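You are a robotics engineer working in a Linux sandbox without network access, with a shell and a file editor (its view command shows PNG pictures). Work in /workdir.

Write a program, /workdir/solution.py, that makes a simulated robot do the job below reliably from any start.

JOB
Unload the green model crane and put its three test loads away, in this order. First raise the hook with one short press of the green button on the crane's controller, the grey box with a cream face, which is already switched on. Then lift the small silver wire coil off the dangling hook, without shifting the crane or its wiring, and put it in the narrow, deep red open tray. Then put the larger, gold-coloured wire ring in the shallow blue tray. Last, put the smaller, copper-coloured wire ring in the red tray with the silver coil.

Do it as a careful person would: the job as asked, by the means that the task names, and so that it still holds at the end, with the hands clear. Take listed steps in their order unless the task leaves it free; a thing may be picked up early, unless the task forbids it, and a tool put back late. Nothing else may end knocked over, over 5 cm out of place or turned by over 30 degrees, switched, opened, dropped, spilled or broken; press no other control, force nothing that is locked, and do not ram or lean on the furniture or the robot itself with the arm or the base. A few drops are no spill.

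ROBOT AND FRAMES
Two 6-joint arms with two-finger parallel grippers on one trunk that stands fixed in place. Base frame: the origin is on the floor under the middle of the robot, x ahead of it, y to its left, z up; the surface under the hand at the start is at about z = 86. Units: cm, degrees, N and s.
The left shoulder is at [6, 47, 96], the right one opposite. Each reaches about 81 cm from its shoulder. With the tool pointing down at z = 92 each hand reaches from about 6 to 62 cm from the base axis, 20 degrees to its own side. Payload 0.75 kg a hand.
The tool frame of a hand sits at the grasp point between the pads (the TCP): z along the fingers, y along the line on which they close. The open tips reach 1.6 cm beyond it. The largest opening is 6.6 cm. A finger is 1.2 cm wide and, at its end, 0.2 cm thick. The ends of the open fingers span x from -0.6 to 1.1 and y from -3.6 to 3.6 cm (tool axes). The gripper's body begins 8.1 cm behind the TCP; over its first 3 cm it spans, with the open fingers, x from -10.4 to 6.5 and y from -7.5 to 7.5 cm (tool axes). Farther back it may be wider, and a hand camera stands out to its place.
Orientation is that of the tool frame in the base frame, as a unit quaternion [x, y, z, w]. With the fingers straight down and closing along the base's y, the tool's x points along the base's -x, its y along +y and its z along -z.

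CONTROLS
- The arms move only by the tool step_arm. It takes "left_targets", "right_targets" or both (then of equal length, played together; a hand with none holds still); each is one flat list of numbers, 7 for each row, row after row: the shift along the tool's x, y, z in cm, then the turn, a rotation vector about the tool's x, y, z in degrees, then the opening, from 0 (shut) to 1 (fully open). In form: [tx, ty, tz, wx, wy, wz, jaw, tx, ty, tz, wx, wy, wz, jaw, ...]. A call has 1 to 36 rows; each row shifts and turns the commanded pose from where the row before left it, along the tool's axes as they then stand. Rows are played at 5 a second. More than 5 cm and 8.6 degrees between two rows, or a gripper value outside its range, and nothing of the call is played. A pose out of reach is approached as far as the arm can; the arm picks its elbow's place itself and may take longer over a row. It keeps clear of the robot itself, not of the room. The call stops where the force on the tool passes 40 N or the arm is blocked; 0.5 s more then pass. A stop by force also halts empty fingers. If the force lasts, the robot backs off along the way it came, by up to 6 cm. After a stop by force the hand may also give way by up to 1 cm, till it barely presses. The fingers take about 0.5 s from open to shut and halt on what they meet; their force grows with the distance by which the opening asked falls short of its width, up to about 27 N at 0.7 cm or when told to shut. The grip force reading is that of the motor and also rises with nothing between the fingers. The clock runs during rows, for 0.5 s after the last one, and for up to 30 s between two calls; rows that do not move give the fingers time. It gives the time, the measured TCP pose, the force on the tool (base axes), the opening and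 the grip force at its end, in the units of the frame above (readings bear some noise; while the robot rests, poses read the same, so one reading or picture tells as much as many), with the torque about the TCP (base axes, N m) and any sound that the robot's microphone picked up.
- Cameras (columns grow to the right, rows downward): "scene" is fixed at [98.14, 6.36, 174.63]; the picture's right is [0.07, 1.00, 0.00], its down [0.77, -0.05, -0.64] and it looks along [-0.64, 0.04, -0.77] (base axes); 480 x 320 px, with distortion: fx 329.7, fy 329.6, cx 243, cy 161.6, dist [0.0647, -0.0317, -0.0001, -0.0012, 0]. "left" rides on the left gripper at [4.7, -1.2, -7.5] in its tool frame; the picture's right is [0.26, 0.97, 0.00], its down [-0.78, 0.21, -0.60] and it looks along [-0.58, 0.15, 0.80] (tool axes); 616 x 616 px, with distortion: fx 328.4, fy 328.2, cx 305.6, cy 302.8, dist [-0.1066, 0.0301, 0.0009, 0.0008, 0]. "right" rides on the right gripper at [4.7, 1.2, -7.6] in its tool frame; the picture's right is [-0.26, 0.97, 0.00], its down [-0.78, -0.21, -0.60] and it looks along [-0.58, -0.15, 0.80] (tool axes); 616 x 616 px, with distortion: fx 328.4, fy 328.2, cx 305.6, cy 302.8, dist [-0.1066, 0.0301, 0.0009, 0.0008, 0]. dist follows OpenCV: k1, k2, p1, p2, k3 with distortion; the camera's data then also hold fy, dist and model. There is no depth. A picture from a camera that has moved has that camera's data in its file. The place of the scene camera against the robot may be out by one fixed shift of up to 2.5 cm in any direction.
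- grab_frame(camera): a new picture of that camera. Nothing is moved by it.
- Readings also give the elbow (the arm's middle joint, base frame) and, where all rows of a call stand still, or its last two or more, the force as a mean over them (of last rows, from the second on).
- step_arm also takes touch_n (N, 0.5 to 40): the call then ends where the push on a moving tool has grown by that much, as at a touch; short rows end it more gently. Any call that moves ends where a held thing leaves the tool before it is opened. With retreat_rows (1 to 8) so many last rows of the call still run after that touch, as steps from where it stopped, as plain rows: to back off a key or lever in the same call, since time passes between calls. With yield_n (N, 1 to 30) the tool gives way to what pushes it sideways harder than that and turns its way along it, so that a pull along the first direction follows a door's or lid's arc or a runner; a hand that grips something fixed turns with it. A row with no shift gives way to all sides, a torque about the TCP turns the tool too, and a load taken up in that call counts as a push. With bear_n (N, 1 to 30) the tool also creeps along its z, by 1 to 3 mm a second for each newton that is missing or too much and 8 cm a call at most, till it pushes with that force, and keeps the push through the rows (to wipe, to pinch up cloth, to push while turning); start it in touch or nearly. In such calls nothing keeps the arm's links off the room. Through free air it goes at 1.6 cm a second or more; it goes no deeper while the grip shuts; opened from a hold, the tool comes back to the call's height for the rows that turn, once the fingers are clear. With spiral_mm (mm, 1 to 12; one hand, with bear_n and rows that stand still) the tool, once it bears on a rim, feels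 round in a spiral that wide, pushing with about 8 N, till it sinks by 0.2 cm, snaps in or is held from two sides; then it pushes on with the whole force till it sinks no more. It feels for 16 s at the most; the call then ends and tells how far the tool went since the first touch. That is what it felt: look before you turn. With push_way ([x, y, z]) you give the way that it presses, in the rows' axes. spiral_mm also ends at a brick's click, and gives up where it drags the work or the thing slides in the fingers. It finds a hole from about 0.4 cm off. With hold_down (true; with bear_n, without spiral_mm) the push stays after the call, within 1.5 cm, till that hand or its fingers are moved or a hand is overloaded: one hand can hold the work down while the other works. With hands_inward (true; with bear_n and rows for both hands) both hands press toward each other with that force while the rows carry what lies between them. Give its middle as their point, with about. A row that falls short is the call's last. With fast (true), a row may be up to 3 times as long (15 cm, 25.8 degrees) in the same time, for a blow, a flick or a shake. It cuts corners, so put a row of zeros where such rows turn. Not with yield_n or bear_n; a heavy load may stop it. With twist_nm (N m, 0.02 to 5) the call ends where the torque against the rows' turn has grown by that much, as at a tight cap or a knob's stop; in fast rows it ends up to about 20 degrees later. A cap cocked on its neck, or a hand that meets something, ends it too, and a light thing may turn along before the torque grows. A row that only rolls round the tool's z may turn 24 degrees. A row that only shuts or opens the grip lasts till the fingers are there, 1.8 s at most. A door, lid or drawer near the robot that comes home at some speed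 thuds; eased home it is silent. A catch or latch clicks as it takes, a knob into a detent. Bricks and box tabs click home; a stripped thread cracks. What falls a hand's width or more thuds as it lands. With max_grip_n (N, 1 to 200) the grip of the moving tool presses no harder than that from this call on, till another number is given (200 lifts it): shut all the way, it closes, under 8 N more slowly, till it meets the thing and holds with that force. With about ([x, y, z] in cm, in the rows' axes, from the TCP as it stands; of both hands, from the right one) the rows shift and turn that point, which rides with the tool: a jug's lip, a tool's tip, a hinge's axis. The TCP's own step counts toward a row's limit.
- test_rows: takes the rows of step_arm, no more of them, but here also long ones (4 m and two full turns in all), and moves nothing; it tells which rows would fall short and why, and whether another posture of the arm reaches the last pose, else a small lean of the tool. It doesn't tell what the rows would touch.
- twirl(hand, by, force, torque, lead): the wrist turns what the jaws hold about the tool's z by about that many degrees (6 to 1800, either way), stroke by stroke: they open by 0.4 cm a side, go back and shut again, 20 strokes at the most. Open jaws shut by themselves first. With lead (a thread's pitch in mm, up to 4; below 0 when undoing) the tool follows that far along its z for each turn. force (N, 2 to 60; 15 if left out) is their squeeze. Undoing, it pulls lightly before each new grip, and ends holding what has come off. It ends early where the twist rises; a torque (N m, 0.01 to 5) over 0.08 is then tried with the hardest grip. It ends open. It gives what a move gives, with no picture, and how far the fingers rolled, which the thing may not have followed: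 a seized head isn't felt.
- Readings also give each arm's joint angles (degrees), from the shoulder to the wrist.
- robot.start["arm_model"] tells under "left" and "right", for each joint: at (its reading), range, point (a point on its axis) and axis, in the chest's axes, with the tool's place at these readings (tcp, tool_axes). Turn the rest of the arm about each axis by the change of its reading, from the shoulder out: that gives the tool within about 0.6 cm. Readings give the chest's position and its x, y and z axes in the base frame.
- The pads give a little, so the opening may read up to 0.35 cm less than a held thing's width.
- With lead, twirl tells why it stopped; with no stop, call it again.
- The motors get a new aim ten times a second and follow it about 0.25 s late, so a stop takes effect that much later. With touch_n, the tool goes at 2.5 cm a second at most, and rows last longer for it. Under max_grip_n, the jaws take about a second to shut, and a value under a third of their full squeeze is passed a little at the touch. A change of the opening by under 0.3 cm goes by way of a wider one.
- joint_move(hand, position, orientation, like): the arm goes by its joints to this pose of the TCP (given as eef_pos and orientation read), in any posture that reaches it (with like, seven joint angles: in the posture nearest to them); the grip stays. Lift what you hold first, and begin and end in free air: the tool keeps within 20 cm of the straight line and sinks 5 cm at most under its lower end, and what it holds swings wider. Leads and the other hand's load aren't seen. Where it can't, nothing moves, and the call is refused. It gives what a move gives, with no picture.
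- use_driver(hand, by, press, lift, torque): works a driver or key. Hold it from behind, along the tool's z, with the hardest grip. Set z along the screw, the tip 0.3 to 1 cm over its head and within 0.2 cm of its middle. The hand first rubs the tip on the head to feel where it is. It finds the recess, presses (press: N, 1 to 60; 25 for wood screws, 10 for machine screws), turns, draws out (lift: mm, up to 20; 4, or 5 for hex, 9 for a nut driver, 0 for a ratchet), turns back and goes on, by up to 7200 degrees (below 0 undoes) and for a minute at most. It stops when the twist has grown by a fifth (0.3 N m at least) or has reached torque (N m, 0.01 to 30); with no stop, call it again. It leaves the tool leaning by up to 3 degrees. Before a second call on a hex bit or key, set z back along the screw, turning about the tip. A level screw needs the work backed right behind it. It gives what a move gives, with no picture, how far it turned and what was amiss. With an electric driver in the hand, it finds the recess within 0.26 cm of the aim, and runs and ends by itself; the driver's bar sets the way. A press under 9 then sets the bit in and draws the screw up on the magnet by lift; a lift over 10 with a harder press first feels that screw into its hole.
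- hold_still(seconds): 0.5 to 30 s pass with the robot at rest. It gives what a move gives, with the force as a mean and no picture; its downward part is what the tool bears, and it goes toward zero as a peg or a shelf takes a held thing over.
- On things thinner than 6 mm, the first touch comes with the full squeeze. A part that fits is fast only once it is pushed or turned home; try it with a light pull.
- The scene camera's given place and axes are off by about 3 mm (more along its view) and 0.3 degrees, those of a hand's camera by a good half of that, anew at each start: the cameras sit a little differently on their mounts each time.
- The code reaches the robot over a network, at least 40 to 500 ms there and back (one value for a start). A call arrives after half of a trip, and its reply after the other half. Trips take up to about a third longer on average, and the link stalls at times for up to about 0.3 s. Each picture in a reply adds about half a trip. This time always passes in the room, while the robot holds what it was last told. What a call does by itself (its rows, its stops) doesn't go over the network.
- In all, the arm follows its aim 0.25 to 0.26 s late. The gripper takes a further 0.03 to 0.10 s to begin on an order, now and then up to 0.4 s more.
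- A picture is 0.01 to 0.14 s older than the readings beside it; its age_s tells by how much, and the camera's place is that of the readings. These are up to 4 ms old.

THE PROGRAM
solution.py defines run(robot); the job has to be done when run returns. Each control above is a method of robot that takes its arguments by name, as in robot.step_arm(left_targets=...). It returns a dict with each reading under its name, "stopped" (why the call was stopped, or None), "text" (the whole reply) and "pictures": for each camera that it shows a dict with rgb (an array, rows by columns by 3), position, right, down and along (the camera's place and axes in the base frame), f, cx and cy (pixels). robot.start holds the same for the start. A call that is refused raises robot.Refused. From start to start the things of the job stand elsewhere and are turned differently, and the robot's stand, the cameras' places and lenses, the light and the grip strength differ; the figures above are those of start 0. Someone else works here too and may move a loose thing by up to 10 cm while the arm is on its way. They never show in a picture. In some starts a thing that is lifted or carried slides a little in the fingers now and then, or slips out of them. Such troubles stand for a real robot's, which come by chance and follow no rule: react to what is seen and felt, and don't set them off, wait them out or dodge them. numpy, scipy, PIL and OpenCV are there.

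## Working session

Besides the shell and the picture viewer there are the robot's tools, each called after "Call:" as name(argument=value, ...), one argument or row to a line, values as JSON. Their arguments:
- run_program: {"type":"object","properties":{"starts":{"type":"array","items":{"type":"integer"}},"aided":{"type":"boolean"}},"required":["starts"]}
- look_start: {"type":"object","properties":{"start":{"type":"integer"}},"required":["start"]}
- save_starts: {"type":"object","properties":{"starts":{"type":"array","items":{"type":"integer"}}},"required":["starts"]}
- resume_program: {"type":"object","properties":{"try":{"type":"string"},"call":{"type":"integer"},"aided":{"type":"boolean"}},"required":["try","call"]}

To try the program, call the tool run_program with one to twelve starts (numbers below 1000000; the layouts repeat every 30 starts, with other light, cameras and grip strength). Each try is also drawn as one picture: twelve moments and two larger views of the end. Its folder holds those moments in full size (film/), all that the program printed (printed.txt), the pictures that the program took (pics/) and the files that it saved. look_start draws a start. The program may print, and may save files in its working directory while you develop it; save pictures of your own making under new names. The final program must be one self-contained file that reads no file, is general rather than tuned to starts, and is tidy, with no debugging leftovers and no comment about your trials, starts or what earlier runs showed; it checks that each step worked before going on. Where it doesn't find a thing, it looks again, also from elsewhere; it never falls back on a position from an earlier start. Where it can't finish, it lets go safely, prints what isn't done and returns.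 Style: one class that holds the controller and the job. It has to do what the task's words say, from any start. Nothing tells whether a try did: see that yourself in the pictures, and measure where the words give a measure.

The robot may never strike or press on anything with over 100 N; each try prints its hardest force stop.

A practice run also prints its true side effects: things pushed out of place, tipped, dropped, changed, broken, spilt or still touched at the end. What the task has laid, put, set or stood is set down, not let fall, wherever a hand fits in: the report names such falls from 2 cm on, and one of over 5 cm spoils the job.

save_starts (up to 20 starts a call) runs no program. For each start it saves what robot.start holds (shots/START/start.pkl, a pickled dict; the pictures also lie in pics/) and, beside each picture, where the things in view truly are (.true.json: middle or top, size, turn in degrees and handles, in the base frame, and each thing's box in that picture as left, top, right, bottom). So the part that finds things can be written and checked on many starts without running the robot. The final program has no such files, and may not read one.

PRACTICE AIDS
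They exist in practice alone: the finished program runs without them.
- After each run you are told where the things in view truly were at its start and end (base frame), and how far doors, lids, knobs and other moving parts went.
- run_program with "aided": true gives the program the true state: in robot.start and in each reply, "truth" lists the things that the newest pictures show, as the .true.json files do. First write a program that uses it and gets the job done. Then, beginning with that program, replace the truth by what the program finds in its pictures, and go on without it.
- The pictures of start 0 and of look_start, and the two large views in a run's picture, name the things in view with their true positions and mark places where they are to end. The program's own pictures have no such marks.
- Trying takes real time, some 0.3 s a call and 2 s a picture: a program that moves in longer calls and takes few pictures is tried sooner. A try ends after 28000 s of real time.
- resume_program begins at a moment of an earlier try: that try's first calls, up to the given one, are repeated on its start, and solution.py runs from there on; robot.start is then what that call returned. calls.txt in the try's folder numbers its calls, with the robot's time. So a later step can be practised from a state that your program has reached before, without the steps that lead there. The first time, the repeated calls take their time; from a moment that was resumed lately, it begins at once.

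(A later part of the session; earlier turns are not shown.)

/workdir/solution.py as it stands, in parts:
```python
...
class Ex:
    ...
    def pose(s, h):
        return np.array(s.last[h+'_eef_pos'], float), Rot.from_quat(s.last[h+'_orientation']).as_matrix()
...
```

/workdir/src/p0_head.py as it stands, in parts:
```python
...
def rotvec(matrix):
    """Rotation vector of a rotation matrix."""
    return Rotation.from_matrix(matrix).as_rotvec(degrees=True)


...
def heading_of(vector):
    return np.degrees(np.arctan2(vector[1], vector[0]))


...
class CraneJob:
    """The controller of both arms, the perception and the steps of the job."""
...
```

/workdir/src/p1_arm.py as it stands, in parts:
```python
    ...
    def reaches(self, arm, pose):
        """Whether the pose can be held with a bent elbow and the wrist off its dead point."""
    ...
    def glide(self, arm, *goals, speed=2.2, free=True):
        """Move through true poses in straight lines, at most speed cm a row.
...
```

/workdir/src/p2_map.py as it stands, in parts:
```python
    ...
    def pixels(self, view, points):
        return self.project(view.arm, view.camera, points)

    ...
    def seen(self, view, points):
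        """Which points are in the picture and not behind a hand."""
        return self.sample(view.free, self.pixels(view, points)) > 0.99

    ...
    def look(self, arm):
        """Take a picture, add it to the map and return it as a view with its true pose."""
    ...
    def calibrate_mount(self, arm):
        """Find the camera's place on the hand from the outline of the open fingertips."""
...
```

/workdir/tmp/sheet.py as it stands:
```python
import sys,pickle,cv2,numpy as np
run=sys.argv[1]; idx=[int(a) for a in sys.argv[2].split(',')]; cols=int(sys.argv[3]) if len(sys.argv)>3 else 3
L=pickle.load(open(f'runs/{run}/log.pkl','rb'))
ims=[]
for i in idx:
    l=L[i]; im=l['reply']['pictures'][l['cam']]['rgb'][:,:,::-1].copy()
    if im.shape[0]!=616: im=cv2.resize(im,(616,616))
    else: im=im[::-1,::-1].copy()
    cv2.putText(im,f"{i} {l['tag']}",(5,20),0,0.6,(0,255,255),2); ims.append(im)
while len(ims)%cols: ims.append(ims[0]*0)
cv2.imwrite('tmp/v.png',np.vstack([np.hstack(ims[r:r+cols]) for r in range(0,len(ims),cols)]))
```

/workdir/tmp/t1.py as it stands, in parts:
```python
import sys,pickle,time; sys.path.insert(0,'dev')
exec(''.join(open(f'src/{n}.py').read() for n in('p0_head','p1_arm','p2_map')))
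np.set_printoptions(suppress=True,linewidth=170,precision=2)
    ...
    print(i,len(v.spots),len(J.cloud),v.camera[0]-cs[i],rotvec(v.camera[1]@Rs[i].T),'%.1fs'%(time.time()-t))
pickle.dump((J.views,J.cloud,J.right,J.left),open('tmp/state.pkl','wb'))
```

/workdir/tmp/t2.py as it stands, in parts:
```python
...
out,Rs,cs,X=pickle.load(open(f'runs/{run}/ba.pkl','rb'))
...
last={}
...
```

View /workdir/tmp/v.png

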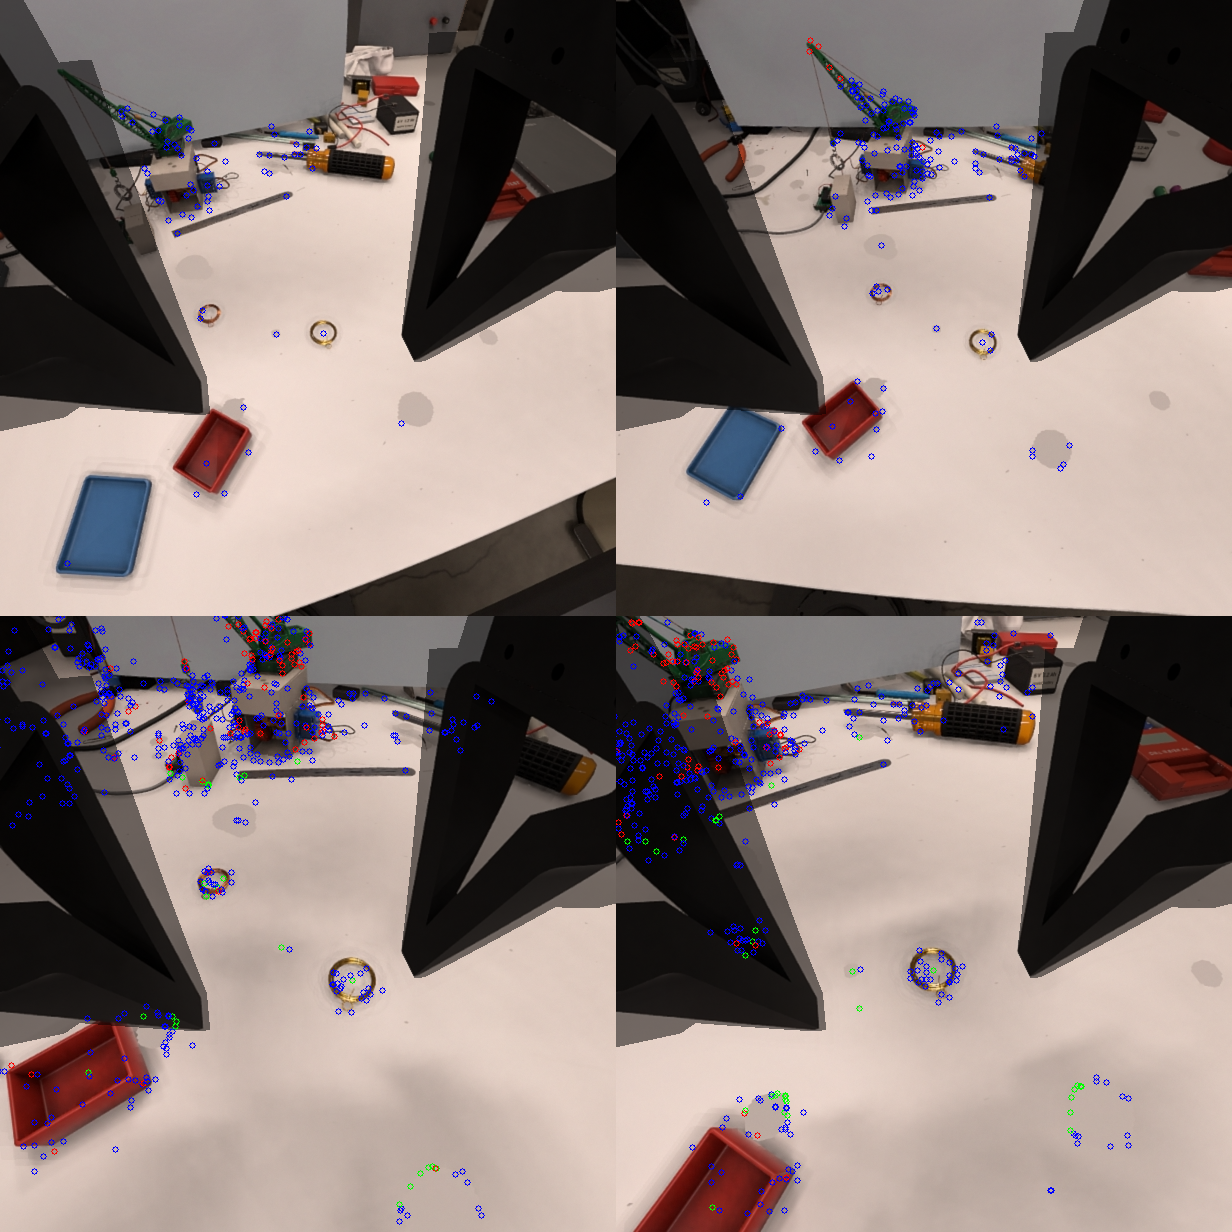

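```bash
cd /workdir; cat >> tmp/t2.py <<'EOF'
# similarity to the offline frame
n=len(J.views); idx=[v.number for v in J.views]
A=np.array([v.camera[0] for v in J.views]);B=cs[idx]
Rm=Rotation.from_matrix([Rs[i]@v.camera[1].T for i,v in zip(idx,J.views)]).mean().as_matrix()
a=(A-A.mean(0))@Rm.T;b=B-B.mean(0);s=(a*b).sum()/(a*a).sum()
print('scale',s,'rot',rotvec(Rm),'res',np.abs(s*a-b).max())
P=s*(last['p']-A.mean(0))@Rm.T+B.mean(0)
for p,q in sorted(zip(last['p'][last['c']].tolist(),P[last['c']].tolist())): print(np.round(p,2),np.round(q,2))
EOF
python tmp/t2.py 006_start1 1 28 | tail -n 100 | awk 'NR%3==0'; python tmp/f.py 006_start1
```

```text
[ 36.83 -11.03  86.01] [ 38.93 -12.14  85.79]
[ 36.93 -11.94  85.97] [ 39.01 -13.06  85.76]
[ 36.99 -11.17  85.99] [ 39.09 -12.29  85.78]
[ 41.54 -21.7   86.05] [ 43.29 -22.99  86.05]
[ 42.32 -16.9   85.98] [ 44.24 -18.21  85.98]
[ 45.15 -10.4   85.89] [ 47.28 -11.79  85.96]
[ 45.75 -10.48  85.99] [ 47.88 -11.89  86.08]
[49.37 10.38 85.99] [52.2   8.87 86.1 ]
[51.54 11.3  85.98] [54.39  9.73 86.16]
[52.69 11.42 85.87] [55.55  9.8  86.09]
[56.23 -5.34 86.01] [58.53 -7.09 86.44]
[56.99 -2.21 86.01] [59.4  -3.98 86.46]
[57.83 -7.52 86.03] [60.07 -9.33 86.53]
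[57.94 -7.51 86.  ] [60.17 -9.32 86.51]
[58.34 -7.74 86.02] [60.56 -9.57 86.55]
[59.11 -7.81 85.97] [61.33 -9.66 86.52]
[ 59.36 -10.08  86.  ] [ 61.51 -11.94  86.57]
[ 59.45 -13.76  86.  ] [ 61.48 -15.63  86.6 ]
[59.59 -4.62 86.02] [61.92 -6.48 86.57]
[59.8  -4.86 85.98] [62.13 -6.73 86.54]
[60.1   7.16 85.98] [62.83  5.29 86.48]
[ 60.21 -14.57  86.02] [ 62.21 -16.46  86.64]
[ 60.25 -12.94  86.02] [ 62.31 -14.83  86.63]
[ 60.73 -14.01  85.98] [ 62.75 -15.92  86.62]
[ 61.23 -15.95  86.02] [ 63.18 -17.88  86.68]
[ 62.03 -10.88  85.97] [ 64.16 -12.83  86.64]
[63.12 11.05 85.98] [65.97  9.09 86.57]
[ 63.34 -12.05  86.14] [ 65.42 -14.05  86.86]
[63.87 14.59 86.06] [66.84 12.61 86.66]
[66.4   3.68 86.  ] [69.01  1.6  86.75]
[70.89 12.78 86.02] [73.8  10.57 86.87]
[73.99 17.39 86.02] [77.06 15.08 86.96]
[75.22  7.03 85.99] [77.95  4.66 87.02]
1183 5233 0.4136109228182283 0.802981081597554 [ 97 136 144 156 188 226 207 201 133 133 138 149  79 110 105  59 139 135
 130 146 177 145  83 136 233 231 227 159] 86.47046828269958
0.4131960123014166 [15 15 11  9] 0.3831154867638735 [[-0.03, -0.01, -0.02], [0.04, -0.02, 0.03], [0.02, -0.0, 0.01], [-0.03, 0.03, -0.02]]
```

```bash
cd /workdir; python tmp/t1.py 006_start1 1 >/dev/null; cat > tmp/t3.py <<'EOF'
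import sys,pickle,time; sys.path.insert(0,'dev')
exec(''.join(open(f'src/{n}.py').read() for n in('p0_head','p1_arm','p2_map')))
np.set_printoptions(suppress=True,linewidth=170,precision=2)
views,cloud,right,left=pickle.load(open('tmp/state.pkl','rb'))
J=CraneJob.__new__(CraneJob);J.views=views;J.right=right;J.left=left
def crop(v,P,half,size=300):
    d=P-v.camera[0];dist=np.linalg.norm(d);d/=dist
    r=np.cross(d,UP);r/=np.linalg.norm(r);u=np.cross(r,d)
    g=np.linspace(-half,half,size)
    pts=P+g[None,:,None]*r-g[:,None,None]*u
    px=J.pixels(v,pts).astype(np.float32)
    im=cv2.remap(v.colour,px[...,0],px[...,1],cv2.INTER_CUBIC)
    im=np.clip(im*220,0,255).astype(np.uint8)[:,:,::-1].copy()
    cv2.putText(im,f'{v.number} d{dist:.0f} h{heading_of(d):.0f} p{np.degrees(np.arcsin(-d[2])):.0f}',(3,14),0,0.5,(0,0,255),1)
    return im
if __name__=='__main__':
    P=np.array([60.3,-3.7,92.3])
    vs=sorted(views,key=lambda v:np.linalg.norm(v.camera[0]-P))
    vs=[v for v in vs if J.seen(v,P[None])[0]][:12]
    ims=[crop(v,P,2.5) for v in vs]
    for P in (np.array([45.5,-10.6,86.15]),np.array([41.1,-20.7,86.15])):
        vs=[v for v in sorted(views,key=lambda v:np.linalg.norm(v.camera[0]-P)) if J.seen(v,P[None])[0]][:2]
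        ims+=[crop(v,P,2.2) for v in vs]
    cv2.imwrite('tmp/v.png',np.vstack([np.hstack(ims[r:r+4]) for r in range(0,16,4)]))
EOF
python tmp/t3.py
```

```text
(no output)
```

View /workdir/tmp/v.png

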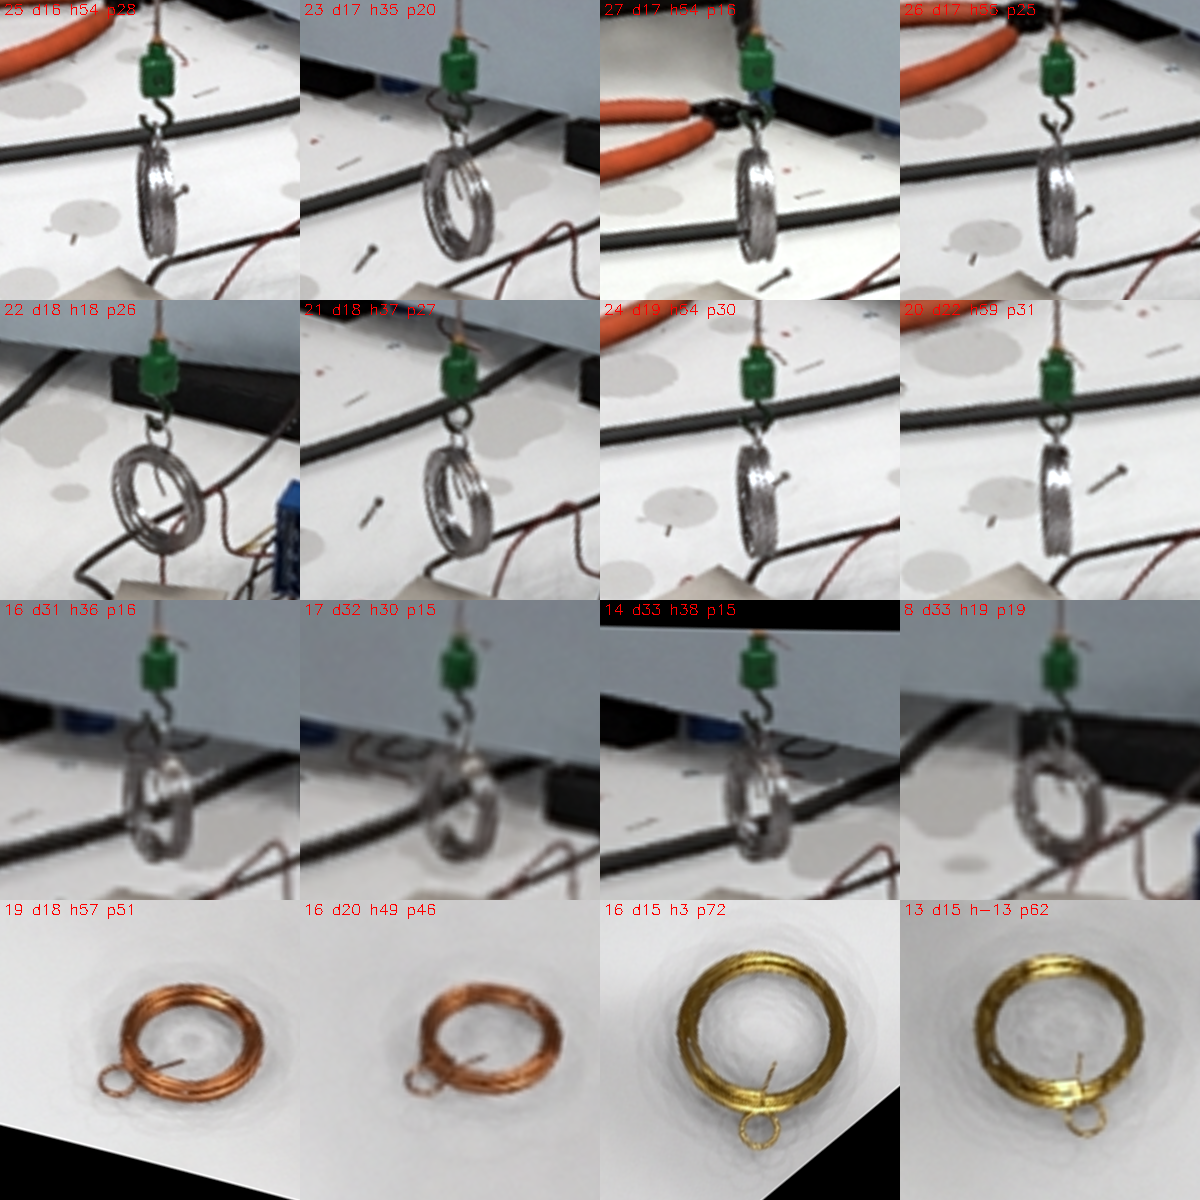

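```bash
cd /workdir; cat > tmp/col.py <<'EOF'
import sys,pickle,json,glob
exec(''.join(open(f'src/{n}.py').read() for n in('p0_head','p1_arm','p2_map')))
np.set_printoptions(suppress=True,linewidth=170,precision=2)
out={}
tiles=[]
for st in range(30):
    S=pickle.load(open(f'shots/{st}/start.pkl','rb'))
    for cam in('right','left'):
        T=json.load(open(glob.glob(f'shots/{st}/pics/*{cam}.true.json')[0]))
        rgb=S['pictures'][cam]['rgb'];plain=rgb.reshape(-1,3)
        white=np.median(plain[plain.min(1)>=np.percentile(plain.min(1),80)],axis=0)
        c=rgb/white
        for t in T['things']:
            if 'box' not in t or t['name'] not in('small red tray','blue load tray','hook up button','brass wire coil','copper wire coil'): continue
            l,tp,r,b=t['box']
            if l<10 or tp<10 or r>606 or b>606: continue
            P=c[tp-4:b+4,l-4:r+4].reshape(-1,3); sat=(P.max(1)-P.min(1))/(P.max(1)+0.1)
            if t['name']=='hook up button': sat=(P[:,1]-np.maximum(P[:,0],P[:,2]))/(P[:,1]+.1)
            k=sat>max(0.6*np.percentile(sat,97),0.15)
            if k.sum()<20: continue
            out.setdefault(t['name'],[]).append(np.r_[st,np.median(P[k],0),white])
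for k,v in out.items():
    v=np.array(v);print(k,len(v));
    rel=v[:,1:4]/v[:,1:4].max(1)[:,None]
    print(np.percentile(np.c_[v[:,1:4].max(1),rel],[0,10,50,90,100],axis=0))
EOF
python tmp/col.py
```

```text
brass wire coil 30
[[0.41 1.   0.82 0.47]
 [0.5  1.   0.83 0.54]
 [0.58 1.   0.86 0.59]
 [0.68 1.   0.89 0.68]
 [0.78 1.   0.93 0.88]]
copper wire coil 22
[[0.42 1.   0.67 0.5 ]
 [0.47 1.   0.68 0.51]
 [0.55 1.   0.73 0.6 ]
 [0.63 1.   0.8  0.7 ]
 [0.72 1.   0.85 0.75]]
small red tray 15
[[0.42 1.   0.27 0.21]
 [0.44 1.   0.3  0.25]
 [0.47 1.   0.34 0.29]
 [0.5  1.   0.43 0.4 ]
 [0.51 1.   0.58 0.57]]
blue load tray 23
[[0.58 0.43 0.69 1.  ]
 [0.63 0.45 0.7  1.  ]
 [0.66 0.5  0.72 1.  ]
 [0.72 0.62 0.78 1.  ]
 [0.73 0.64 0.79 1.  ]]
hook up button 3
[[0.49 0.37 1.   0.51]
 [0.49 0.37 1.   0.51]
 [0.51 0.37 1.   0.51]
 [0.52 0.4  1.   0.52]
 [0.53 0.4  1.   0.52]]
```

```bash
cd /workdir; python - <<'EOF'
import pickle,json,glob,numpy as np
for st in range(30):
    S=pickle.load(open(f'shots/{st}/start.pkl','rb'))
    T={}
    for f in glob.glob(f'shots/{st}/pics/*.true.json'):
        for t in json.load(open(f))['things']: T[t['name']]=t
    g=lambda n:(T[n]['centre'][:2],T[n].get('yaw')) if n in T else None
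    print(st,np.round(S['left_eef_pos']).tolist(),np.round(S['right_eef_pos']).tolist(),'btn',g('hook up button'),'red',g('small red tray'),'blue',g('blue load tray'),'coil',g('solder coil'))
EOF
```

```text
0 [38.0, 65.0, 105.0] [44.0, -39.0, 107.0] btn ([54.2, 10.0], None) red ([31.1, -9.6], 2.0) blue ([41.5, -10.3], -47.0) coil ([62.3, -10.5], -118.0)
1 [36.0, 68.0, 105.0] [26.0, -13.0, 109.0] btn ([54.2, 15.0], None) red ([35.0, -11.0], -133.0) blue ([32.1, -2.8], 163.0) coil ([62.3, -5.5], -118.0)
2 [39.0, 63.0, 105.0] [34.0, -24.0, 107.0] btn ([54.2, 5.0], None) red ([33.5, -7.6], 10.0) blue ([42.5, -12.6], 114.0) coil ([62.3, -15.5], -118.0)
3 [29.0, 5.0, 106.0] [35.0, -23.0, 107.0] btn ([49.2, 10.0], None) red ([40.5, -2.0], -164.0) blue ([43.8, -11.9], -142.0) coil ([57.3, -10.5], -118.0)
4 [36.0, 68.0, 105.0] [31.0, -18.0, 107.0] btn ([54.2, 15.0], None) red ([52.3, -7.3], -82.0) blue ([31.3, -6.7], 0.0) coil ([62.3, -5.5], -118.0)
5 [35.0, 68.0, 105.0] [35.0, -22.0, 107.0] btn ([54.2, 15.0], None) red ([40.5, -3.0], 152.0) blue ([31.5, -5.8], 18.0) coil ([62.3, -5.5], -118.0)
6 [36.0, 68.0, 105.0] [29.0, -21.0, 113.0] btn ([54.2, 15.0], None) red ([31.5, 6.9], 140.0) blue ([37.8, -20.6], 179.0) coil None
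7 [36.0, 67.0, 106.0] [31.0, -16.0, 107.0] btn ([49.2, 15.0], None) red ([46.3, -3.1], 20.0) blue ([30.5, -16.8], 177.0) coil ([57.3, -5.5], -118.0)
8 [39.0, 63.0, 106.0] [31.0, -29.0, 115.0] btn ([54.2, 10.0], None) red ([43.8, -15.5], 91.0) blue ([35.0, -28.2], -18.0) coil None
9 [35.0, 69.0, 106.0] [36.0, -22.0, 107.0] btn ([54.2, 15.0], None) red ([50.0, -5.6], -136.0) blue ([31.2, -0.3], -87.0) coil ([62.3, -5.5], -118.0)
10 [37.0, 67.0, 105.0] [31.0, -17.0, 107.0] btn ([54.2, 10.0], None) red ([35.7, 5.0], -120.0) blue ([31.4, -9.3], -20.0) coil ([62.3, -10.5], -118.0)
11 [28.0, 7.0, 110.0] [32.0, -16.0, 107.0] btn ([54.2, 15.0], None) red ([47.0, 2.0], -86.0) blue ([38.9, -16.8], 152.0) coil ([62.3, -5.5], -118.0)
12 [34.0, 70.0, 105.0] [32.0, -15.0, 107.0] btn ([49.2, 15.0], None) red ([30.5, 10.0], 86.0) blue ([30.0, 1.8], -130.0) coil ([57.3, -5.5], -118.0)
13 [38.0, 64.0, 105.0] [41.0, -37.0, 107.0] btn ([54.2, 10.0], None) red ([53.1, -10.5], 90.0) blue ([37.7, -21.7], -63.0) coil ([62.3, -10.5], -118.0)
14 [37.0, 66.0, 105.0] [33.0, -26.0, 109.0] btn ([54.2, 10.0], None) red ([48.5, -3.2], 84.0) blue ([35.6, -12.3], -24.0) coil ([62.3, -10.5], -118.0)
15 [38.0, 65.0, 105.0] [36.0, -26.0, 107.0] btn ([54.2, 10.0], None) red ([48.5, -8.4], 12.0) blue ([41.2, -15.4], -159.0) coil None
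16 [31.0, 16.0, 109.0] [32.0, -16.0, 107.0] btn ([49.2, 20.0], None) red ([41.2, 0.8], 129.0) blue ([30.2, 3.2], -31.0) coil ([57.3, -0.5], -118.0)
17 [36.0, 68.0, 105.0] [36.0, -22.0, 107.0] btn ([54.2, 15.0], None) red ([49.5, 1.6], 175.0) blue ([49.5, -19.0], 130.0) coil ([62.3, -5.5], -118.0)
18 [38.0, 64.0, 105.0] [35.0, -24.0, 110.0] btn ([49.2, 10.0], None) red ([45.4, -12.5], 39.0) blue ([37.0, -18.5], -15.0) coil None
19 [36.0, 67.0, 106.0] [30.0, -19.0, 112.0] btn ([54.2, 15.0], None) red ([34.3, 3.0], 111.0) blue ([34.2, -22.8], -157.0) coil ([62.3, -5.5], -118.0)
20 [35.0, 69.0, 106.0] [32.0, -14.0, 107.0] btn ([49.2, 15.0], None) red ([32.9, 8.4], -3.0) blue ([27.9, -12.0], 139.0) coil ([57.3, -5.5], -118.0)
21 [35.0, 68.0, 106.0] [34.0, -24.0, 109.0] btn ([54.2, 15.0], None) red ([48.3, -4.8], 127.0) blue ([32.7, -5.4], 15.0) coil ([62.3, -5.5], -118.0)
22 [36.0, 67.0, 105.0] [35.0, -23.0, 107.0] btn ([54.2, 15.0], None) red ([32.4, -1.5], 159.0) blue ([31.4, -19.3], -77.0) coil ([62.3, -5.5], -118.0)
23 [36.0, 68.0, 105.0] [34.0, -24.0, 107.0] btn ([49.2, 15.0], None) red ([32.0, -2.9], 0.0) blue ([44.2, -6.4], -31.0) coil ([57.3, -5.5], -118.0)
24 [33.0, 71.0, 105.0] [28.0, -9.0, 109.0] btn ([49.2, 20.0], None) red ([31.6, 14.1], 134.0) blue ([35.9, -12.8], -175.0) coil ([57.3, -0.5], -118.0)
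25 [36.0, 67.0, 105.0] [28.0, -22.0, 116.0] btn ([54.2, 15.0], None) red ([36.6, 0.0], -110.0) blue ([33.5, -22.2], -33.0) coil ([62.3, -5.5], -118.0)
26 [36.0, 68.0, 105.0] [31.0, -17.0, 107.0] btn ([54.2, 15.0], None) red ([40.9, 1.7], -137.0) blue ([32.1, -14.2], 23.0) coil ([62.3, -5.5], -118.0)
27 [37.0, 66.0, 105.0] [29.0, -20.0, 112.0] btn ([59.2, 10.0], None) red ([43.9, -0.3], -173.0) blue ([42.5, -19.1], -115.0) coil ([67.3, -10.5], -118.0)
28 [35.0, 69.0, 106.0] [35.0, -22.0, 107.0] btn ([49.2, 15.0], None) red ([30.4, 5.9], -141.0) blue ([45.2, -4.6], 150.0) coil None
29 [36.0, 67.0, 108.0] [34.0, -25.0, 109.0] btn ([54.2, 15.0], None) red ([52.4, -8.0], 125.0) blue ([37.3, -13.3], 83.0) coil ([62.3, -5.5], -118.0)
```

```bash
cd /workdir; cat > dev/build.py <<'EOF'
"""python dev/build.py [tail] -> solution.py (parts + optional dev tail)"""
import sys,glob
parts=sorted(glob.glob('src/p*.py'))
s=''.join(open(p).read() for p in parts)
for t in sys.argv[1:]: s+='\n\n'+open(f'dev/{t}.py').read()
open('solution.py','w').write(s)
print(len(s.splitlines()),'lines')
EOF
cat > dev/rec.py <<'EOF'
import pickle, time, traceback
np.set_printoptions(suppress=True, linewidth=170, precision=2)
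class Rec:
    """robot wrapper that logs"""
    def __init__(s, robot):
        s.r = robot; s.start = robot.start; s.log = []; s.last = robot.start; s.tag = ''; s.moves = []
    def step_arm(s, **kw):
        s.last = s.r.step_arm(**kw); s.moves.append((s.tag, kw, s.last)); return s.last
    def hold_still(s, **kw):
        s.last = s.r.hold_still(**kw); return s.last
    def grab_frame(s, camera):
        r = s.r.grab_frame(camera=camera)
        s.log.append(dict(tag=s.tag, cam=camera, reply=r, last={k: v for k, v in s.last.items() if k != 'pictures'}))
        return r
    def __getattr__(s, n): return getattr(s.r, n)
    def save(s):
        pickle.dump(s.log, open('log.pkl', 'wb')); pickle.dump(s.start, open('start.pkl', 'wb')); pickle.dump(s.moves, open('moves.pkl', 'wb'))
EOF
cat > dev/ex5.py <<'EOF'
def run(robot):
    r = Rec(robot); J = CraneJob(r)
    def go(arm, p, h, pt):
        goal = (np.array(p, float), aim(h, pt))
        if not J.reaches(arm, goal): print('no reach', p, h, pt); return
        ok = J.glide(arm, goal, speed=3.5)
        d = J.pose(arm)[0] - goal[0]
        v = J.look(arm)
        errs.append(np.linalg.norm(d))
        if not ok: print('stopped', p, J.now['stopped'])
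    errs = []
    try:
        go(J.left, (30, 38, 107), -10, 85)
        for p, h, pt in (((30, -24, 104), 0, 88), ((24, -20, 103), 35, 90), ((28, -9, 104), 50, 85), ((32, -6, 104), 5, 70), ((35, -17, 102), 25, 80), ((37, -27, 103), 45, 65)):
            go(J.right, p, h, pt)
        J.calibrate_mount(J.right)
        for p, h, pt in (((34, 30, 104), -40, 78), ((37, 20, 104), -15, 72), ((37, 34, 101), -35, 55), ((43, 28, 102), -55, 72), ((44, 20, 99), -25, 60)):
            go(J.left, p, h, pt)
        J.calibrate_mount(J.left)
        print(np.array(errs), r.last['time_s'])
    except Exception:
        traceback.print_exc()
    r.save()
EOF
python dev/build.py rec ex5
```

```text
615 lines
```

Call:
run_program(
  starts=[3,4,8,24,27,13],
)

```text
start 3: the program ran to its end; ended at 46 s after 24 calls; force stops 0; side effects: none; picture: runs/008_start3/film.png
truly, at the start (base frame, cm): hook up button middle [49.2, 10.0, 90.3], slid to -0.0 (shut 0.0, open 0.3); solder coil middle [57.3, -10.5, 91.7], turned -118.0 degrees; small red tray middle [40.5, -2.0, 87.0], turned -164.0 degrees; brass wire coil middle [37.7, -27.0, 86.2], turned -90.0 degrees; blue load tray middle [43.8, -11.9, 86.4], turned -142.0 degrees; copper wire coil middle [42.7, -17.0, 86.2], turned -90.0 degrees; hook down button middle [49.2, 7.0, 90.3], slid to -0.0 (shut 0.0, open 0.3); swing right button middle [49.2, 14.4, 90.3], slid to -0.0 (shut 0.0, open 0.3); swing left button middle [49.2, 17.4, 90.3], slid to -0.0 (shut 0.0, open 0.3); speed dial middle [52.7, 7.5, 90.7], turned to -0.0 degrees (shut -60.0, open 60.0); crane controller middle [50.8, 12.2, 88.0], turned -90.0 degrees; connector box middle [55.2, -10.9, 88.0], turned -85.0 degrees; crane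 boom middle [62.0, -15.4, 95.2], turned to -0.0 degrees (shut 0.0, open 360.0); steel rule middle [57.3, -21.7, 86.0], turned -77.0 degrees; crane power switch middle [52.9, 17.1, 90.3], turned to 12.0 degrees (shut -12.0, open 12.0); control cable middle [51.7, -2.7, 86.3]
truly, at the end (base frame, cm): hook up button middle [49.2, 10.0, 90.3], slid to -0.0 (shut 0.0, open 0.3); solder coil middle [57.3, -10.5, 91.7], turned -118.0 degrees; small red tray middle [40.5, -2.0, 87.0], turned -164.0 degrees; brass wire coil middle [37.7, -27.0, 86.2], turned -90.0 degrees; blue load tray middle [43.8, -11.9, 86.4], turned -142.0 degrees; copper wire coil middle [42.7, -17.0, 86.2], turned -90.0 degrees; swing left button middle [49.2, 17.4, 90.3], slid to -0.0 (shut 0.0, open 0.3); swing right button middle [49.2, 14.4, 90.3], slid to -0.0 (shut 0.0, open 0.3); crane power switch middle [52.9, 17.1, 90.3], turned to 12.0 degrees (shut -12.0, open 12.0); crane controller middle [50.8, 12.2, 88.0], turned -90.0 degrees; hook down button middle [49.2, 7.0, 90.3], slid to -0.0 (shut 0.0, open 0.3); speed dial middle [52.7, 7.5, 90.7], turned to -0.0 degrees (shut -60.0, open 60.0); practice circuit board middle [56.8, 32.0, 86.5], turned -90.0 degrees; paper clip middle [60.3, 4.8, 86.0], turned -61.0 degrees; heat dial middle [65.9, 33.5, 92.9], turned to -60.0 degrees (shut -60.0, open 60.0); control cable middle [51.7, -2.7, 86.3]
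truly, parts that move: hook up button slides from 0 (shut) to 3 (open) mm: -0 at the start, -0 to -0 on the way, -0 at the end; hook down button slides from 0 (shut) to 3 (open) mm: -0 at the start, -0 to -0 on the way, -0 at the end; swing right button slides from 0 (shut) to 3 (open) mm: -0 at the start, -0 to -0 on the way, -0 at the end; swing left button slides from 0 (shut) to 3 (open) mm: -0 at the start, -0 to -0 on the way, -0 at the end; speed dial turns from -60 (shut) to 60 (open) degrees: -0 at the start, -0 to -0 on the way, -0 at the end; crane boom turns from 0 (shut) to 360 (open) degrees: -0 at the start, -0 to -0 on the way, -0 at the end; crane power switch turns from -12 (shut) to 12 (open) degrees: 12 at the start, 12 to 12 on the way, 12 at the end; slewing gear turns from 0 (shut) to 360 (open) degrees: -0 at the start, -0 to -0 on the way, -0 at the end
[0.19 0.13 0.16 0.08 0.01 0.14 0.14 0.16 0.18 0.22 0.11 0.26] 45.7

start 4: the program ran to its end; ended at 44 s after 24 calls; force stops 0; side effects: none; picture: runs/008_start4/film.png
truly, at the start (base frame, cm): hook up button middle [54.2, 15.0, 90.3], slid to -0.0 (shut 0.0, open 0.3); solder coil middle [62.3, -5.5, 91.7], turned -118.0 degrees; small red tray middle [52.3, -7.3, 87.0], turned -82.0 degrees; brass wire coil middle [42.7, -22.0, 86.2], turned -90.0 degrees; blue load tray middle [31.3, -6.7, 86.4], turned 0.0 degrees; copper wire coil middle [47.7, -12.0, 86.2], turned -90.0 degrees; blue shop towel middle [37.3, 61.3, 86.1]; crane controller plug middle [55.3, 69.0, 90.3], turned -90.0 degrees; crane controller cord middle [51.7, 50.1, 87.0]; hoist line middle [62.3, -5.5, 96.3], slid to 0.0 (shut -4.4, open 6.9); crane hook middle [62.3, -5.5, 93.7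], turned to -0.0 degrees (shut -100.0, open 100.0); connector box middle [60.2, -5.9, 88.0], turned -85.0 degrees; steel rule middle [62.3, -16.7, 86.0], turned -77.0 degrees; control cable middle [56.7, 2.3, 86.3]; crane boom middle [67.0, -10.4, 95.2], turned to -0.0 degrees (shut 0.0, open 360.0); soldering iron rest middle [67.1, 54.0, 88.3], turned -90.0 degrees
truly, at the end (base frame, cm): hook up button middle [54.2, 15.0, 90.3], slid to -0.0 (shut 0.0, open 0.3); solder coil middle [62.3, -5.5, 91.7], turned -118.0 degrees; small red tray middle [52.3, -7.3, 87.0], turned -82.0 degrees; brass wire coil middle [42.7, -22.0, 86.2], turned -90.0 degrees; blue load tray middle [31.3, -6.7, 86.4], turned 0.0 degrees; copper wire coil middle [47.7, -12.0, 86.2], turned -90.0 degrees; swing right button middle [54.2, 19.4, 90.3], slid to -0.0 (shut 0.0, open 0.3); swing left button middle [54.2, 22.4, 90.3], slid to -0.0 (shut 0.0, open 0.3); hook down button middle [54.2, 12.0, 90.3], slid to -0.0 (shut 0.0, open 0.3); crane controller middle [55.8, 17.2, 88.0], turned -90.0 degrees; crane power switch middle [57.9, 22.1, 90.3], turned to 12.0 degrees (shut -12.0, open 12.0); speed dial middle [57.7, 12.5, 90.7], turned to -0.0 degrees (shut -60.0, open 60.0); control cable middle [56.7, 2.3, 86.3]; paper clip middle [65.3, 9.8, 86.0], turned -61.0 degrees; practice circuit board middle [61.8, 37.0, 86.5], turned -90.0 degrees; orange pliers middle [72.3, 13.9, 86.5], turned -90.0 degrees
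truly, parts that move: hook up button slides from 0 (shut) to 3 (open) mm: -0 at the start, -0 to -0 on the way, -0 at the end; hoist line slides from -44 (shut) to 69 (open) mm: 0 at the start, 0 to 0 on the way, 0 at the end; crane hook turns from -100 (shut) to 100 (open) degrees: -0 at the start, -0 to -0 on the way, -0 at the end; crane boom turns from 0 (shut) to 360 (open) degrees: -0 at the start, -0 to -0 on the way, -0 at the end; swing left button slides from 0 (shut) to 3 (open) mm: -0 at the start, -0 to -0 on the way, -0 at the end; swing right button slides from 0 (shut) to 3 (open) mm: -0 at the start, -0 to -0 on the way, -0 at the end; crane power switch turns from -12 (shut) to 12 (open) degrees: 12 at the start, 12 to 12 on the way, 12 at the end; hook down button slides from 0 (shut) to 3 (open) mm: -0 at the start, -0 to -0 on the way, -0 at the end
[0.15 0.19 0.13 0.1  0.13 0.11 0.16 0.29 0.51 0.24 0.3  0.58] 43.5

start 8: the program ran to its end; ended at 48 s after 24 calls; force stops 0; side effects: none; picture: runs/008_start8/film.png
truly, at the start (base frame, cm): hook up button middle [54.2, 10.0, 90.3], slid to -0.0 (shut 0.0, open 0.3); small red tray middle [43.8, -15.5, 87.0], turned 91.0 degrees; brass wire coil middle [42.7, -27.0, 86.2], turned -90.0 degrees; blue load tray middle [35.0, -28.2, 86.4], turned -18.0 degrees; copper wire coil middle [47.7, -17.0, 86.2], turned -90.0 degrees; blue shop towel middle [37.3, 56.3, 86.1]; crane controller plug middle [55.3, 64.0, 90.3], turned -90.0 degrees; crane controller cord middle [51.7, 45.1, 87.0]; soldering iron rest middle [67.1, 49.0, 88.3], turned -90.0 degrees; soldering iron middle [67.7, 49.0, 89.7], turned 180.0 degrees; solder reel middle [73.0, 61.0, 87.4],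 turned -90.0 degrees; soldering station switch middle [70.9, 39.0, 92.5], turned to -12.0 degrees (shut -12.0, open 12.0); practice circuit board middle [61.8, 32.0, 86.5], turned -90.0 degrees; crane boom middle [67.0, -15.4, 95.2], turned to -0.0 degrees (shut 0.0, open 360.0); steel rule middle [62.3, -21.7, 86.0], turned -77.0 degrees; connector box middle [60.2, -10.9, 88.0], turned -85.0 degrees
truly, at the end (base frame, cm): hook up button middle [54.2, 10.0, 90.3], slid to -0.0 (shut 0.0, open 0.3); solder coil middle [62.3, -10.5, 91.7], turned -118.0 degrees; small red tray middle [43.8, -15.5, 87.0], turned 91.0 degrees; brass wire coil middle [42.7, -27.0, 86.2], turned -90.0 degrees; blue load tray middle [35.0, -28.2, 86.4], turned -18.0 degrees; copper wire coil middle [47.7, -17.0, 86.2], turned -90.0 degrees; swing left button middle [54.2, 17.4, 90.3], slid to -0.0 (shut 0.0, open 0.3); swing right button middle [54.2, 14.4, 90.3], slid to -0.0 (shut 0.0, open 0.3); crane power switch middle [57.9, 17.1, 90.3], turned to 12.0 degrees (shut -12.0, open 12.0); crane controller middle [55.8, 12.2, 88.0], turned -90.0 degrees; hook down button middle [54.2, 7.0, 90.3], slid to -0.0 (shut 0.0, open 0.3); speed dial middle [57.7, 7.5, 90.7], turned to -0.0 degrees (shut -60.0, open 60.0); practice circuit board middle [61.8, 32.0, 86.5], turned -90.0 degrees; crane controller cord middle [51.7, 45.1, 87.0]; control cable middle [56.7, -2.7, 86.3]; paper clip middle [65.3, 4.8, 86.0], turned -61.0 degrees
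truly, parts that move: hook up button slides from 0 (shut) to 3 (open) mm: -0 at the start, -0 to -0 on the way, -0 at the end; soldering station switch turns from -12 (shut) to 12 (open) degrees: -12 at the start, -12 to -12 on the way, -12 at the end; crane boom turns from 0 (shut) to 360 (open) degrees: -0 at the start, -0 to -0 on the way, -0 at the end; swing left button slides from 0 (shut) to 3 (open) mm: -0 at the start, -0 to -0 on the way, -0 at the end; swing right button slides from 0 (shut) to 3 (open) mm: -0 at the start, -0 to -0 on the way, -0 at the end; crane power switch turns from -12 (shut) to 12 (open) degrees: 12 at the start, 12 to 12 on the way, 12 at the end; hook down button slides from 0 (shut) to 3 (open) mm: -0 at the start, -0 to -0 on the way, -0 at the end; heat dial turns from -60 (shut) to 60 (open) degrees: -60 at the start, -60 to -60 on the way, -60 at the end
[0.31 0.05 0.14 0.23 0.12 0.1  0.16 0.33 0.35 0.29 0.33 0.51] 47.1

start 24: the program ran to its end; ended at 45 s after 24 calls; force stops 0; side effects: none; picture: runs/008_start24/film.png
truly, at the start (base frame, cm): hook up button middle [49.2, 20.0, 90.3], slid to -0.0 (shut 0.0, open 0.3); solder coil middle [57.3, -0.5, 91.7], turned -118.0 degrees; small red tray middle [31.6, 14.1, 87.0], turned 134.0 degrees; brass wire coil middle [37.7, -17.0, 86.2], turned -90.0 degrees; blue load tray middle [35.9, -12.8, 86.4], turned -175.0 degrees; copper wire coil middle [42.7, -7.0, 86.2], turned -90.0 degrees; blue shop towel middle [32.3, 66.3, 86.1]; crane controller plug middle [50.3, 74.0, 90.3], turned -90.0 degrees; crane controller cord middle [46.7, 55.1, 87.0]; hoist line middle [57.3, -0.5, 96.3], slid to 0.0 (shut -4.4, open 6.9); crane hook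 middle [57.3, -0.5, 93.7], turned to -0.0 degrees (shut -100.0, open 100.0); connector box middle [55.2, -0.9, 88.0], turned -85.0 degrees; soldering iron rest middle [62.1, 59.0, 88.3], turned -90.0 degrees; control cable middle [51.7, 7.3, 86.3]; soldering iron middle [62.7, 59.0, 89.7], turned 180.0 degrees; crane boom middle [62.0, -5.4, 95.2], turned to -0.0 degrees (shut 0.0, open 360.0)
truly, at the end (base frame, cm): hook up button middle [49.2, 20.0, 90.3], slid to -0.0 (shut 0.0, open 0.3); solder coil middle [57.3, -0.5, 91.7], turned -118.0 degrees; small red tray middle [31.6, 14.1, 87.0], turned 134.0 degrees; brass wire coil middle [37.7, -17.0, 86.2], turned -90.0 degrees; blue load tray middle [35.9, -12.8, 86.4], turned -175.0 degrees; copper wire coil middle [42.7, -7.0, 86.2], turned -90.0 degrees; hook down button middle [49.2, 17.0, 90.3], slid to -0.0 (shut 0.0, open 0.3); swing right button middle [49.2, 24.4, 90.3], slid to -0.0 (shut 0.0, open 0.3); speed dial middle [52.7, 17.5, 90.7], turned to -0.0 degrees (shut -60.0, open 60.0); swing left button middle [49.2, 27.4, 90.3], slid to -0.0 (shut 0.0, open 0.3); crane controller middle [50.8, 22.2, 88.0], turned -90.0 degrees; crane power switch middle [52.9, 27.1, 90.3], turned to 12.0 degrees (shut -12.0, open 12.0); control cable middle [51.7, 7.3, 86.3]; paper clip middle [60.3, 14.8, 86.0], turned -61.0 degrees; crane hook middle [57.3, -0.5, 93.7], turned to -0.0 degrees (shut -100.0, open 100.0); orange pliers middle [67.3, 18.9, 86.5], turned -90.0 degrees
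truly, parts that move: hook up button slides from 0 (shut) to 3 (open) mm: -0 at the start, -0 to -0 on the way, -0 at the end; hoist line slides from -44 (shut) to 69 (open) mm: 0 at the start, 0 to 0 on the way, 0 at the end; crane hook turns from -100 (shut) to 100 (open) degrees: -0 at the start, -0 to -0 on the way, -0 at the end; crane boom turns from 0 (shut) to 360 (open) degrees: -0 at the start, -0 to -0 on the way, -0 at the end; swing left button slides from 0 (shut) to 3 (open) mm: -0 at the start, -0 to -0 on the way, -0 at the end; swing right button slides from 0 (shut) to 3 (open) mm: -0 at the start, -0 to -0 on the way, -0 at the end; crane power switch turns from -12 (shut) to 12 (open) degrees: 12 at the start, 12 to 12 on the way, 12 at the end; hook down button slides from 0 (shut) to 3 (open) mm: -0 at the start, -0 to -0 on the way, -0 at the end
[0.21 0.2  0.12 0.15 0.12 0.13 0.06 0.3  0.45 0.14 0.4  0.63] 44.7

start 27: the program ran to its end; ended at 48 s after 24 calls; force stops 0; side effects: none; picture: runs/008_start27/film.png
truly, at the start (base frame, cm): hook up button middle [59.2, 10.0, 90.3], slid to -0.0 (shut 0.0, open 0.3); solder coil middle [67.3, -10.5, 91.7], turned -118.0 degrees; small red tray middle [43.9, -0.3, 87.0], turned -173.0 degrees; brass wire coil middle [47.7, -27.0, 86.2], turned -90.0 degrees; blue load tray middle [42.5, -19.1, 86.4], turned -115.0 degrees; copper wire coil middle [52.7, -17.0, 86.2], turned -90.0 degrees; blue shop towel middle [42.3, 56.3, 86.1]; crane controller plug middle [60.3, 64.0, 90.3], turned -90.0 degrees; crane controller cord middle [56.7, 45.1, 87.0]; soldering iron rest middle [72.1, 49.0, 88.3], turned -90.0 degrees; crane hook middle [67.3, -10.5, 93.7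], turned to -0.0 degrees (shut -100.0, open 100.0); connector box middle [65.2, -10.9, 88.0], turned -85.0 degrees; soldering iron middle [72.6, 49.0, 89.7], turned 180.0 degrees; solder reel middle [78.0, 61.0, 87.4], turned -90.0 degrees
truly, at the end (base frame, cm): hook up button middle [59.2, 10.0, 90.3], slid to -0.0 (shut 0.0, open 0.3); solder coil middle [67.3, -10.5, 91.7], turned -118.0 degrees; small red tray middle [43.9, -0.3, 87.0], turned -173.0 degrees; brass wire coil middle [47.7, -27.0, 86.2], turned -90.0 degrees; blue load tray middle [42.5, -19.1, 86.4], turned -115.0 degrees; copper wire coil middle [52.7, -17.0, 86.2], turned -90.0 degrees; swing left button middle [59.2, 17.4, 90.3], slid to -0.0 (shut 0.0, open 0.3); swing right button middle [59.2, 14.4, 90.3], slid to -0.0 (shut 0.0, open 0.3); crane power switch middle [62.9, 17.1, 90.3], turned to 12.0 degrees (shut -12.0, open 12.0); crane controller middle [60.8, 12.2, 88.0], turned -90.0 degrees; hook down button middle [59.2, 7.0, 90.3], slid to -0.0 (shut 0.0, open 0.3); speed dial middle [62.7, 7.5, 90.7], turned to -0.0 degrees (shut -60.0, open 60.0); practice circuit board middle [66.8, 32.0, 86.5], turned -90.0 degrees; crane controller cord middle [56.7, 45.1, 87.0]; control cable middle [61.7, -2.7, 86.3]; paper clip middle [70.2, 4.8, 86.0], turned -61.0 degrees
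truly, parts that move: hook up button slides from 0 (shut) to 3 (open) mm: -0 at the start, -0 to -0 on the way, -0 at the end; crane hook turns from -100 (shut) to 100 (open) degrees: -0 at the start, -0 to -0 on the way, -0 at the end; swing left button slides from 0 (shut) to 3 (open) mm: -0 at the start, -0 to -0 on the way, -0 at the end; swing right button slides from 0 (shut) to 3 (open) mm: -0 at the start, -0 to -0 on the way, -0 at the end; crane power switch turns from -12 (shut) to 12 (open) degrees: 12 at the start, 12 to 12 on the way, 12 at the end; hoist line slides from -15 (shut) to 24 (open) mm: 0 at the start, 0 to 0 on the way, 0 at the end; hoist line slides from -44 (shut) to 69 (open) mm: 0 at the start, 0 to 0 on the way, 0 at the end; hook down button slides from 0 (shut) to 3 (open) mm: -0 at the start, -0 to -0 on the way, -0 at the end
[0.3  0.09 0.01 0.17 0.13 0.02 0.06 0.12 0.6  0.24 0.38 0.45] 47.4

start 13: the program ran to its end; ended at 43 s after 24 calls; force stops 0; side effects: none; picture: runs/008_start13/film.png
truly, at the start (base frame, cm): hook up button middle [54.2, 10.0, 90.3], slid to -0.0 (shut 0.0, open 0.3); solder coil middle [62.3, -10.5, 91.7], turned -118.0 degrees; small red tray middle [53.1, -10.5, 87.0], turned 90.0 degrees; brass wire coil middle [42.7, -27.0, 86.2], turned -90.0 degrees; blue load tray middle [37.7, -21.7, 86.4], turned -63.0 degrees; copper wire coil middle [47.7, -17.0, 86.2], turned -90.0 degrees; blue shop towel middle [37.3, 56.3, 86.1]; crane controller plug middle [55.3, 64.0, 90.3], turned -90.0 degrees; crane controller cord middle [51.7, 45.1, 87.0]; cell tester middle [56.5, -54.5, 87.1], turned -90.0 degrees; big flat screwdriver middle [68.0, -34.8, 87.5], turned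 63.0 degrees; steel rule middle [62.3, -21.7, 86.0], turned -77.0 degrees; AA cell middle [64.6, -51.2, 86.7], turned -6.0 degrees; AA cell middle [65.0, -53.8, 86.7], turned -1.0 degrees; crane boom middle [67.0, -15.4, 95.2], turned to -0.0 degrees (shut 0.0, open 360.0); AA cell middle [64.6, -56.4, 86.7], turned 4.0 degrees
truly, at the end (base frame, cm): hook up button middle [54.2, 10.0, 90.3], slid to -0.0 (shut 0.0, open 0.3); solder coil middle [62.3, -10.5, 91.7], turned -118.0 degrees; small red tray middle [53.1, -10.5, 87.0], turned 90.0 degrees; brass wire coil middle [42.7, -27.0, 86.2], turned -90.0 degrees; blue load tray middle [37.7, -21.7, 86.4], turned -63.0 degrees; copper wire coil middle [47.7, -17.0, 86.2], turned -90.0 degrees; swing left button middle [54.2, 17.4, 90.3], slid to -0.0 (shut 0.0, open 0.3); swing right button middle [54.2, 14.4, 90.3], slid to -0.0 (shut 0.0, open 0.3); crane power switch middle [57.9, 17.1, 90.3], turned to 12.0 degrees (shut -12.0, open 12.0); crane controller middle [55.8, 12.2, 88.0], turned -90.0 degrees; hook down button middle [54.2, 7.0, 90.3], slid to -0.0 (shut 0.0, open 0.3); speed dial middle [57.7, 7.5, 90.7], turned to -0.0 degrees (shut -60.0, open 60.0); practice circuit board middle [61.8, 32.0, 86.5], turned -90.0 degrees; crane controller cord middle [51.7, 45.1, 87.0]; control cable middle [56.7, -2.7, 86.3]; paper clip middle [65.2, 4.8, 86.0], turned -61.0 degrees
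truly, parts that move: hook up button slides from 0 (shut) to 3 (open) mm: -0 at the start, -0 to -0 on the way, -0 at the end; crane boom turns from 0 (shut) to 360 (open) degrees: -0 at the start, -0 to -0 on the way, -0 at the end; swing left button slides from 0 (shut) to 3 (open) mm: -0 at the start, -0 to -0 on the way, -0 at the end; swing right button slides from 0 (shut) to 3 (open) mm: -0 at the start, -0 to -0 on the way, -0 at the end; crane power switch turns from -12 (shut) to 12 (open) degrees: 12 at the start, 12 to 12 on the way, 12 at the end; hoist line slides from -44 (shut) to 69 (open) mm: 0 at the start, 0 to 0 on the way, 0 at the end; crane hook turns from -100 (shut) to 100 (open) degrees: -0 at the start, -0 to -0 on the way, -0 at the end; hook down button slides from 0 (shut) to 3 (open) mm: -0 at the start, -0 to -0 on the way, -0 at the end
[0.19 0.16 0.04 0.11 0.17 0.11 0.12 0.19 0.32 0.27 0.27 0.41] 42.8
```

```bash
cd /workdir; python tmp/sheet.py 008_start24 1,2,3,4,5,6,0,7,8,9,10,11 4; python -c "
import cv2;im=cv2.imread('tmp/v.png');cv2.imwrite('tmp/v.png',cv2.resize(im,None,fx=0.72,fy=0.72,interpolation=cv2.INTER_AREA))"
```

```text
(no output)
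```

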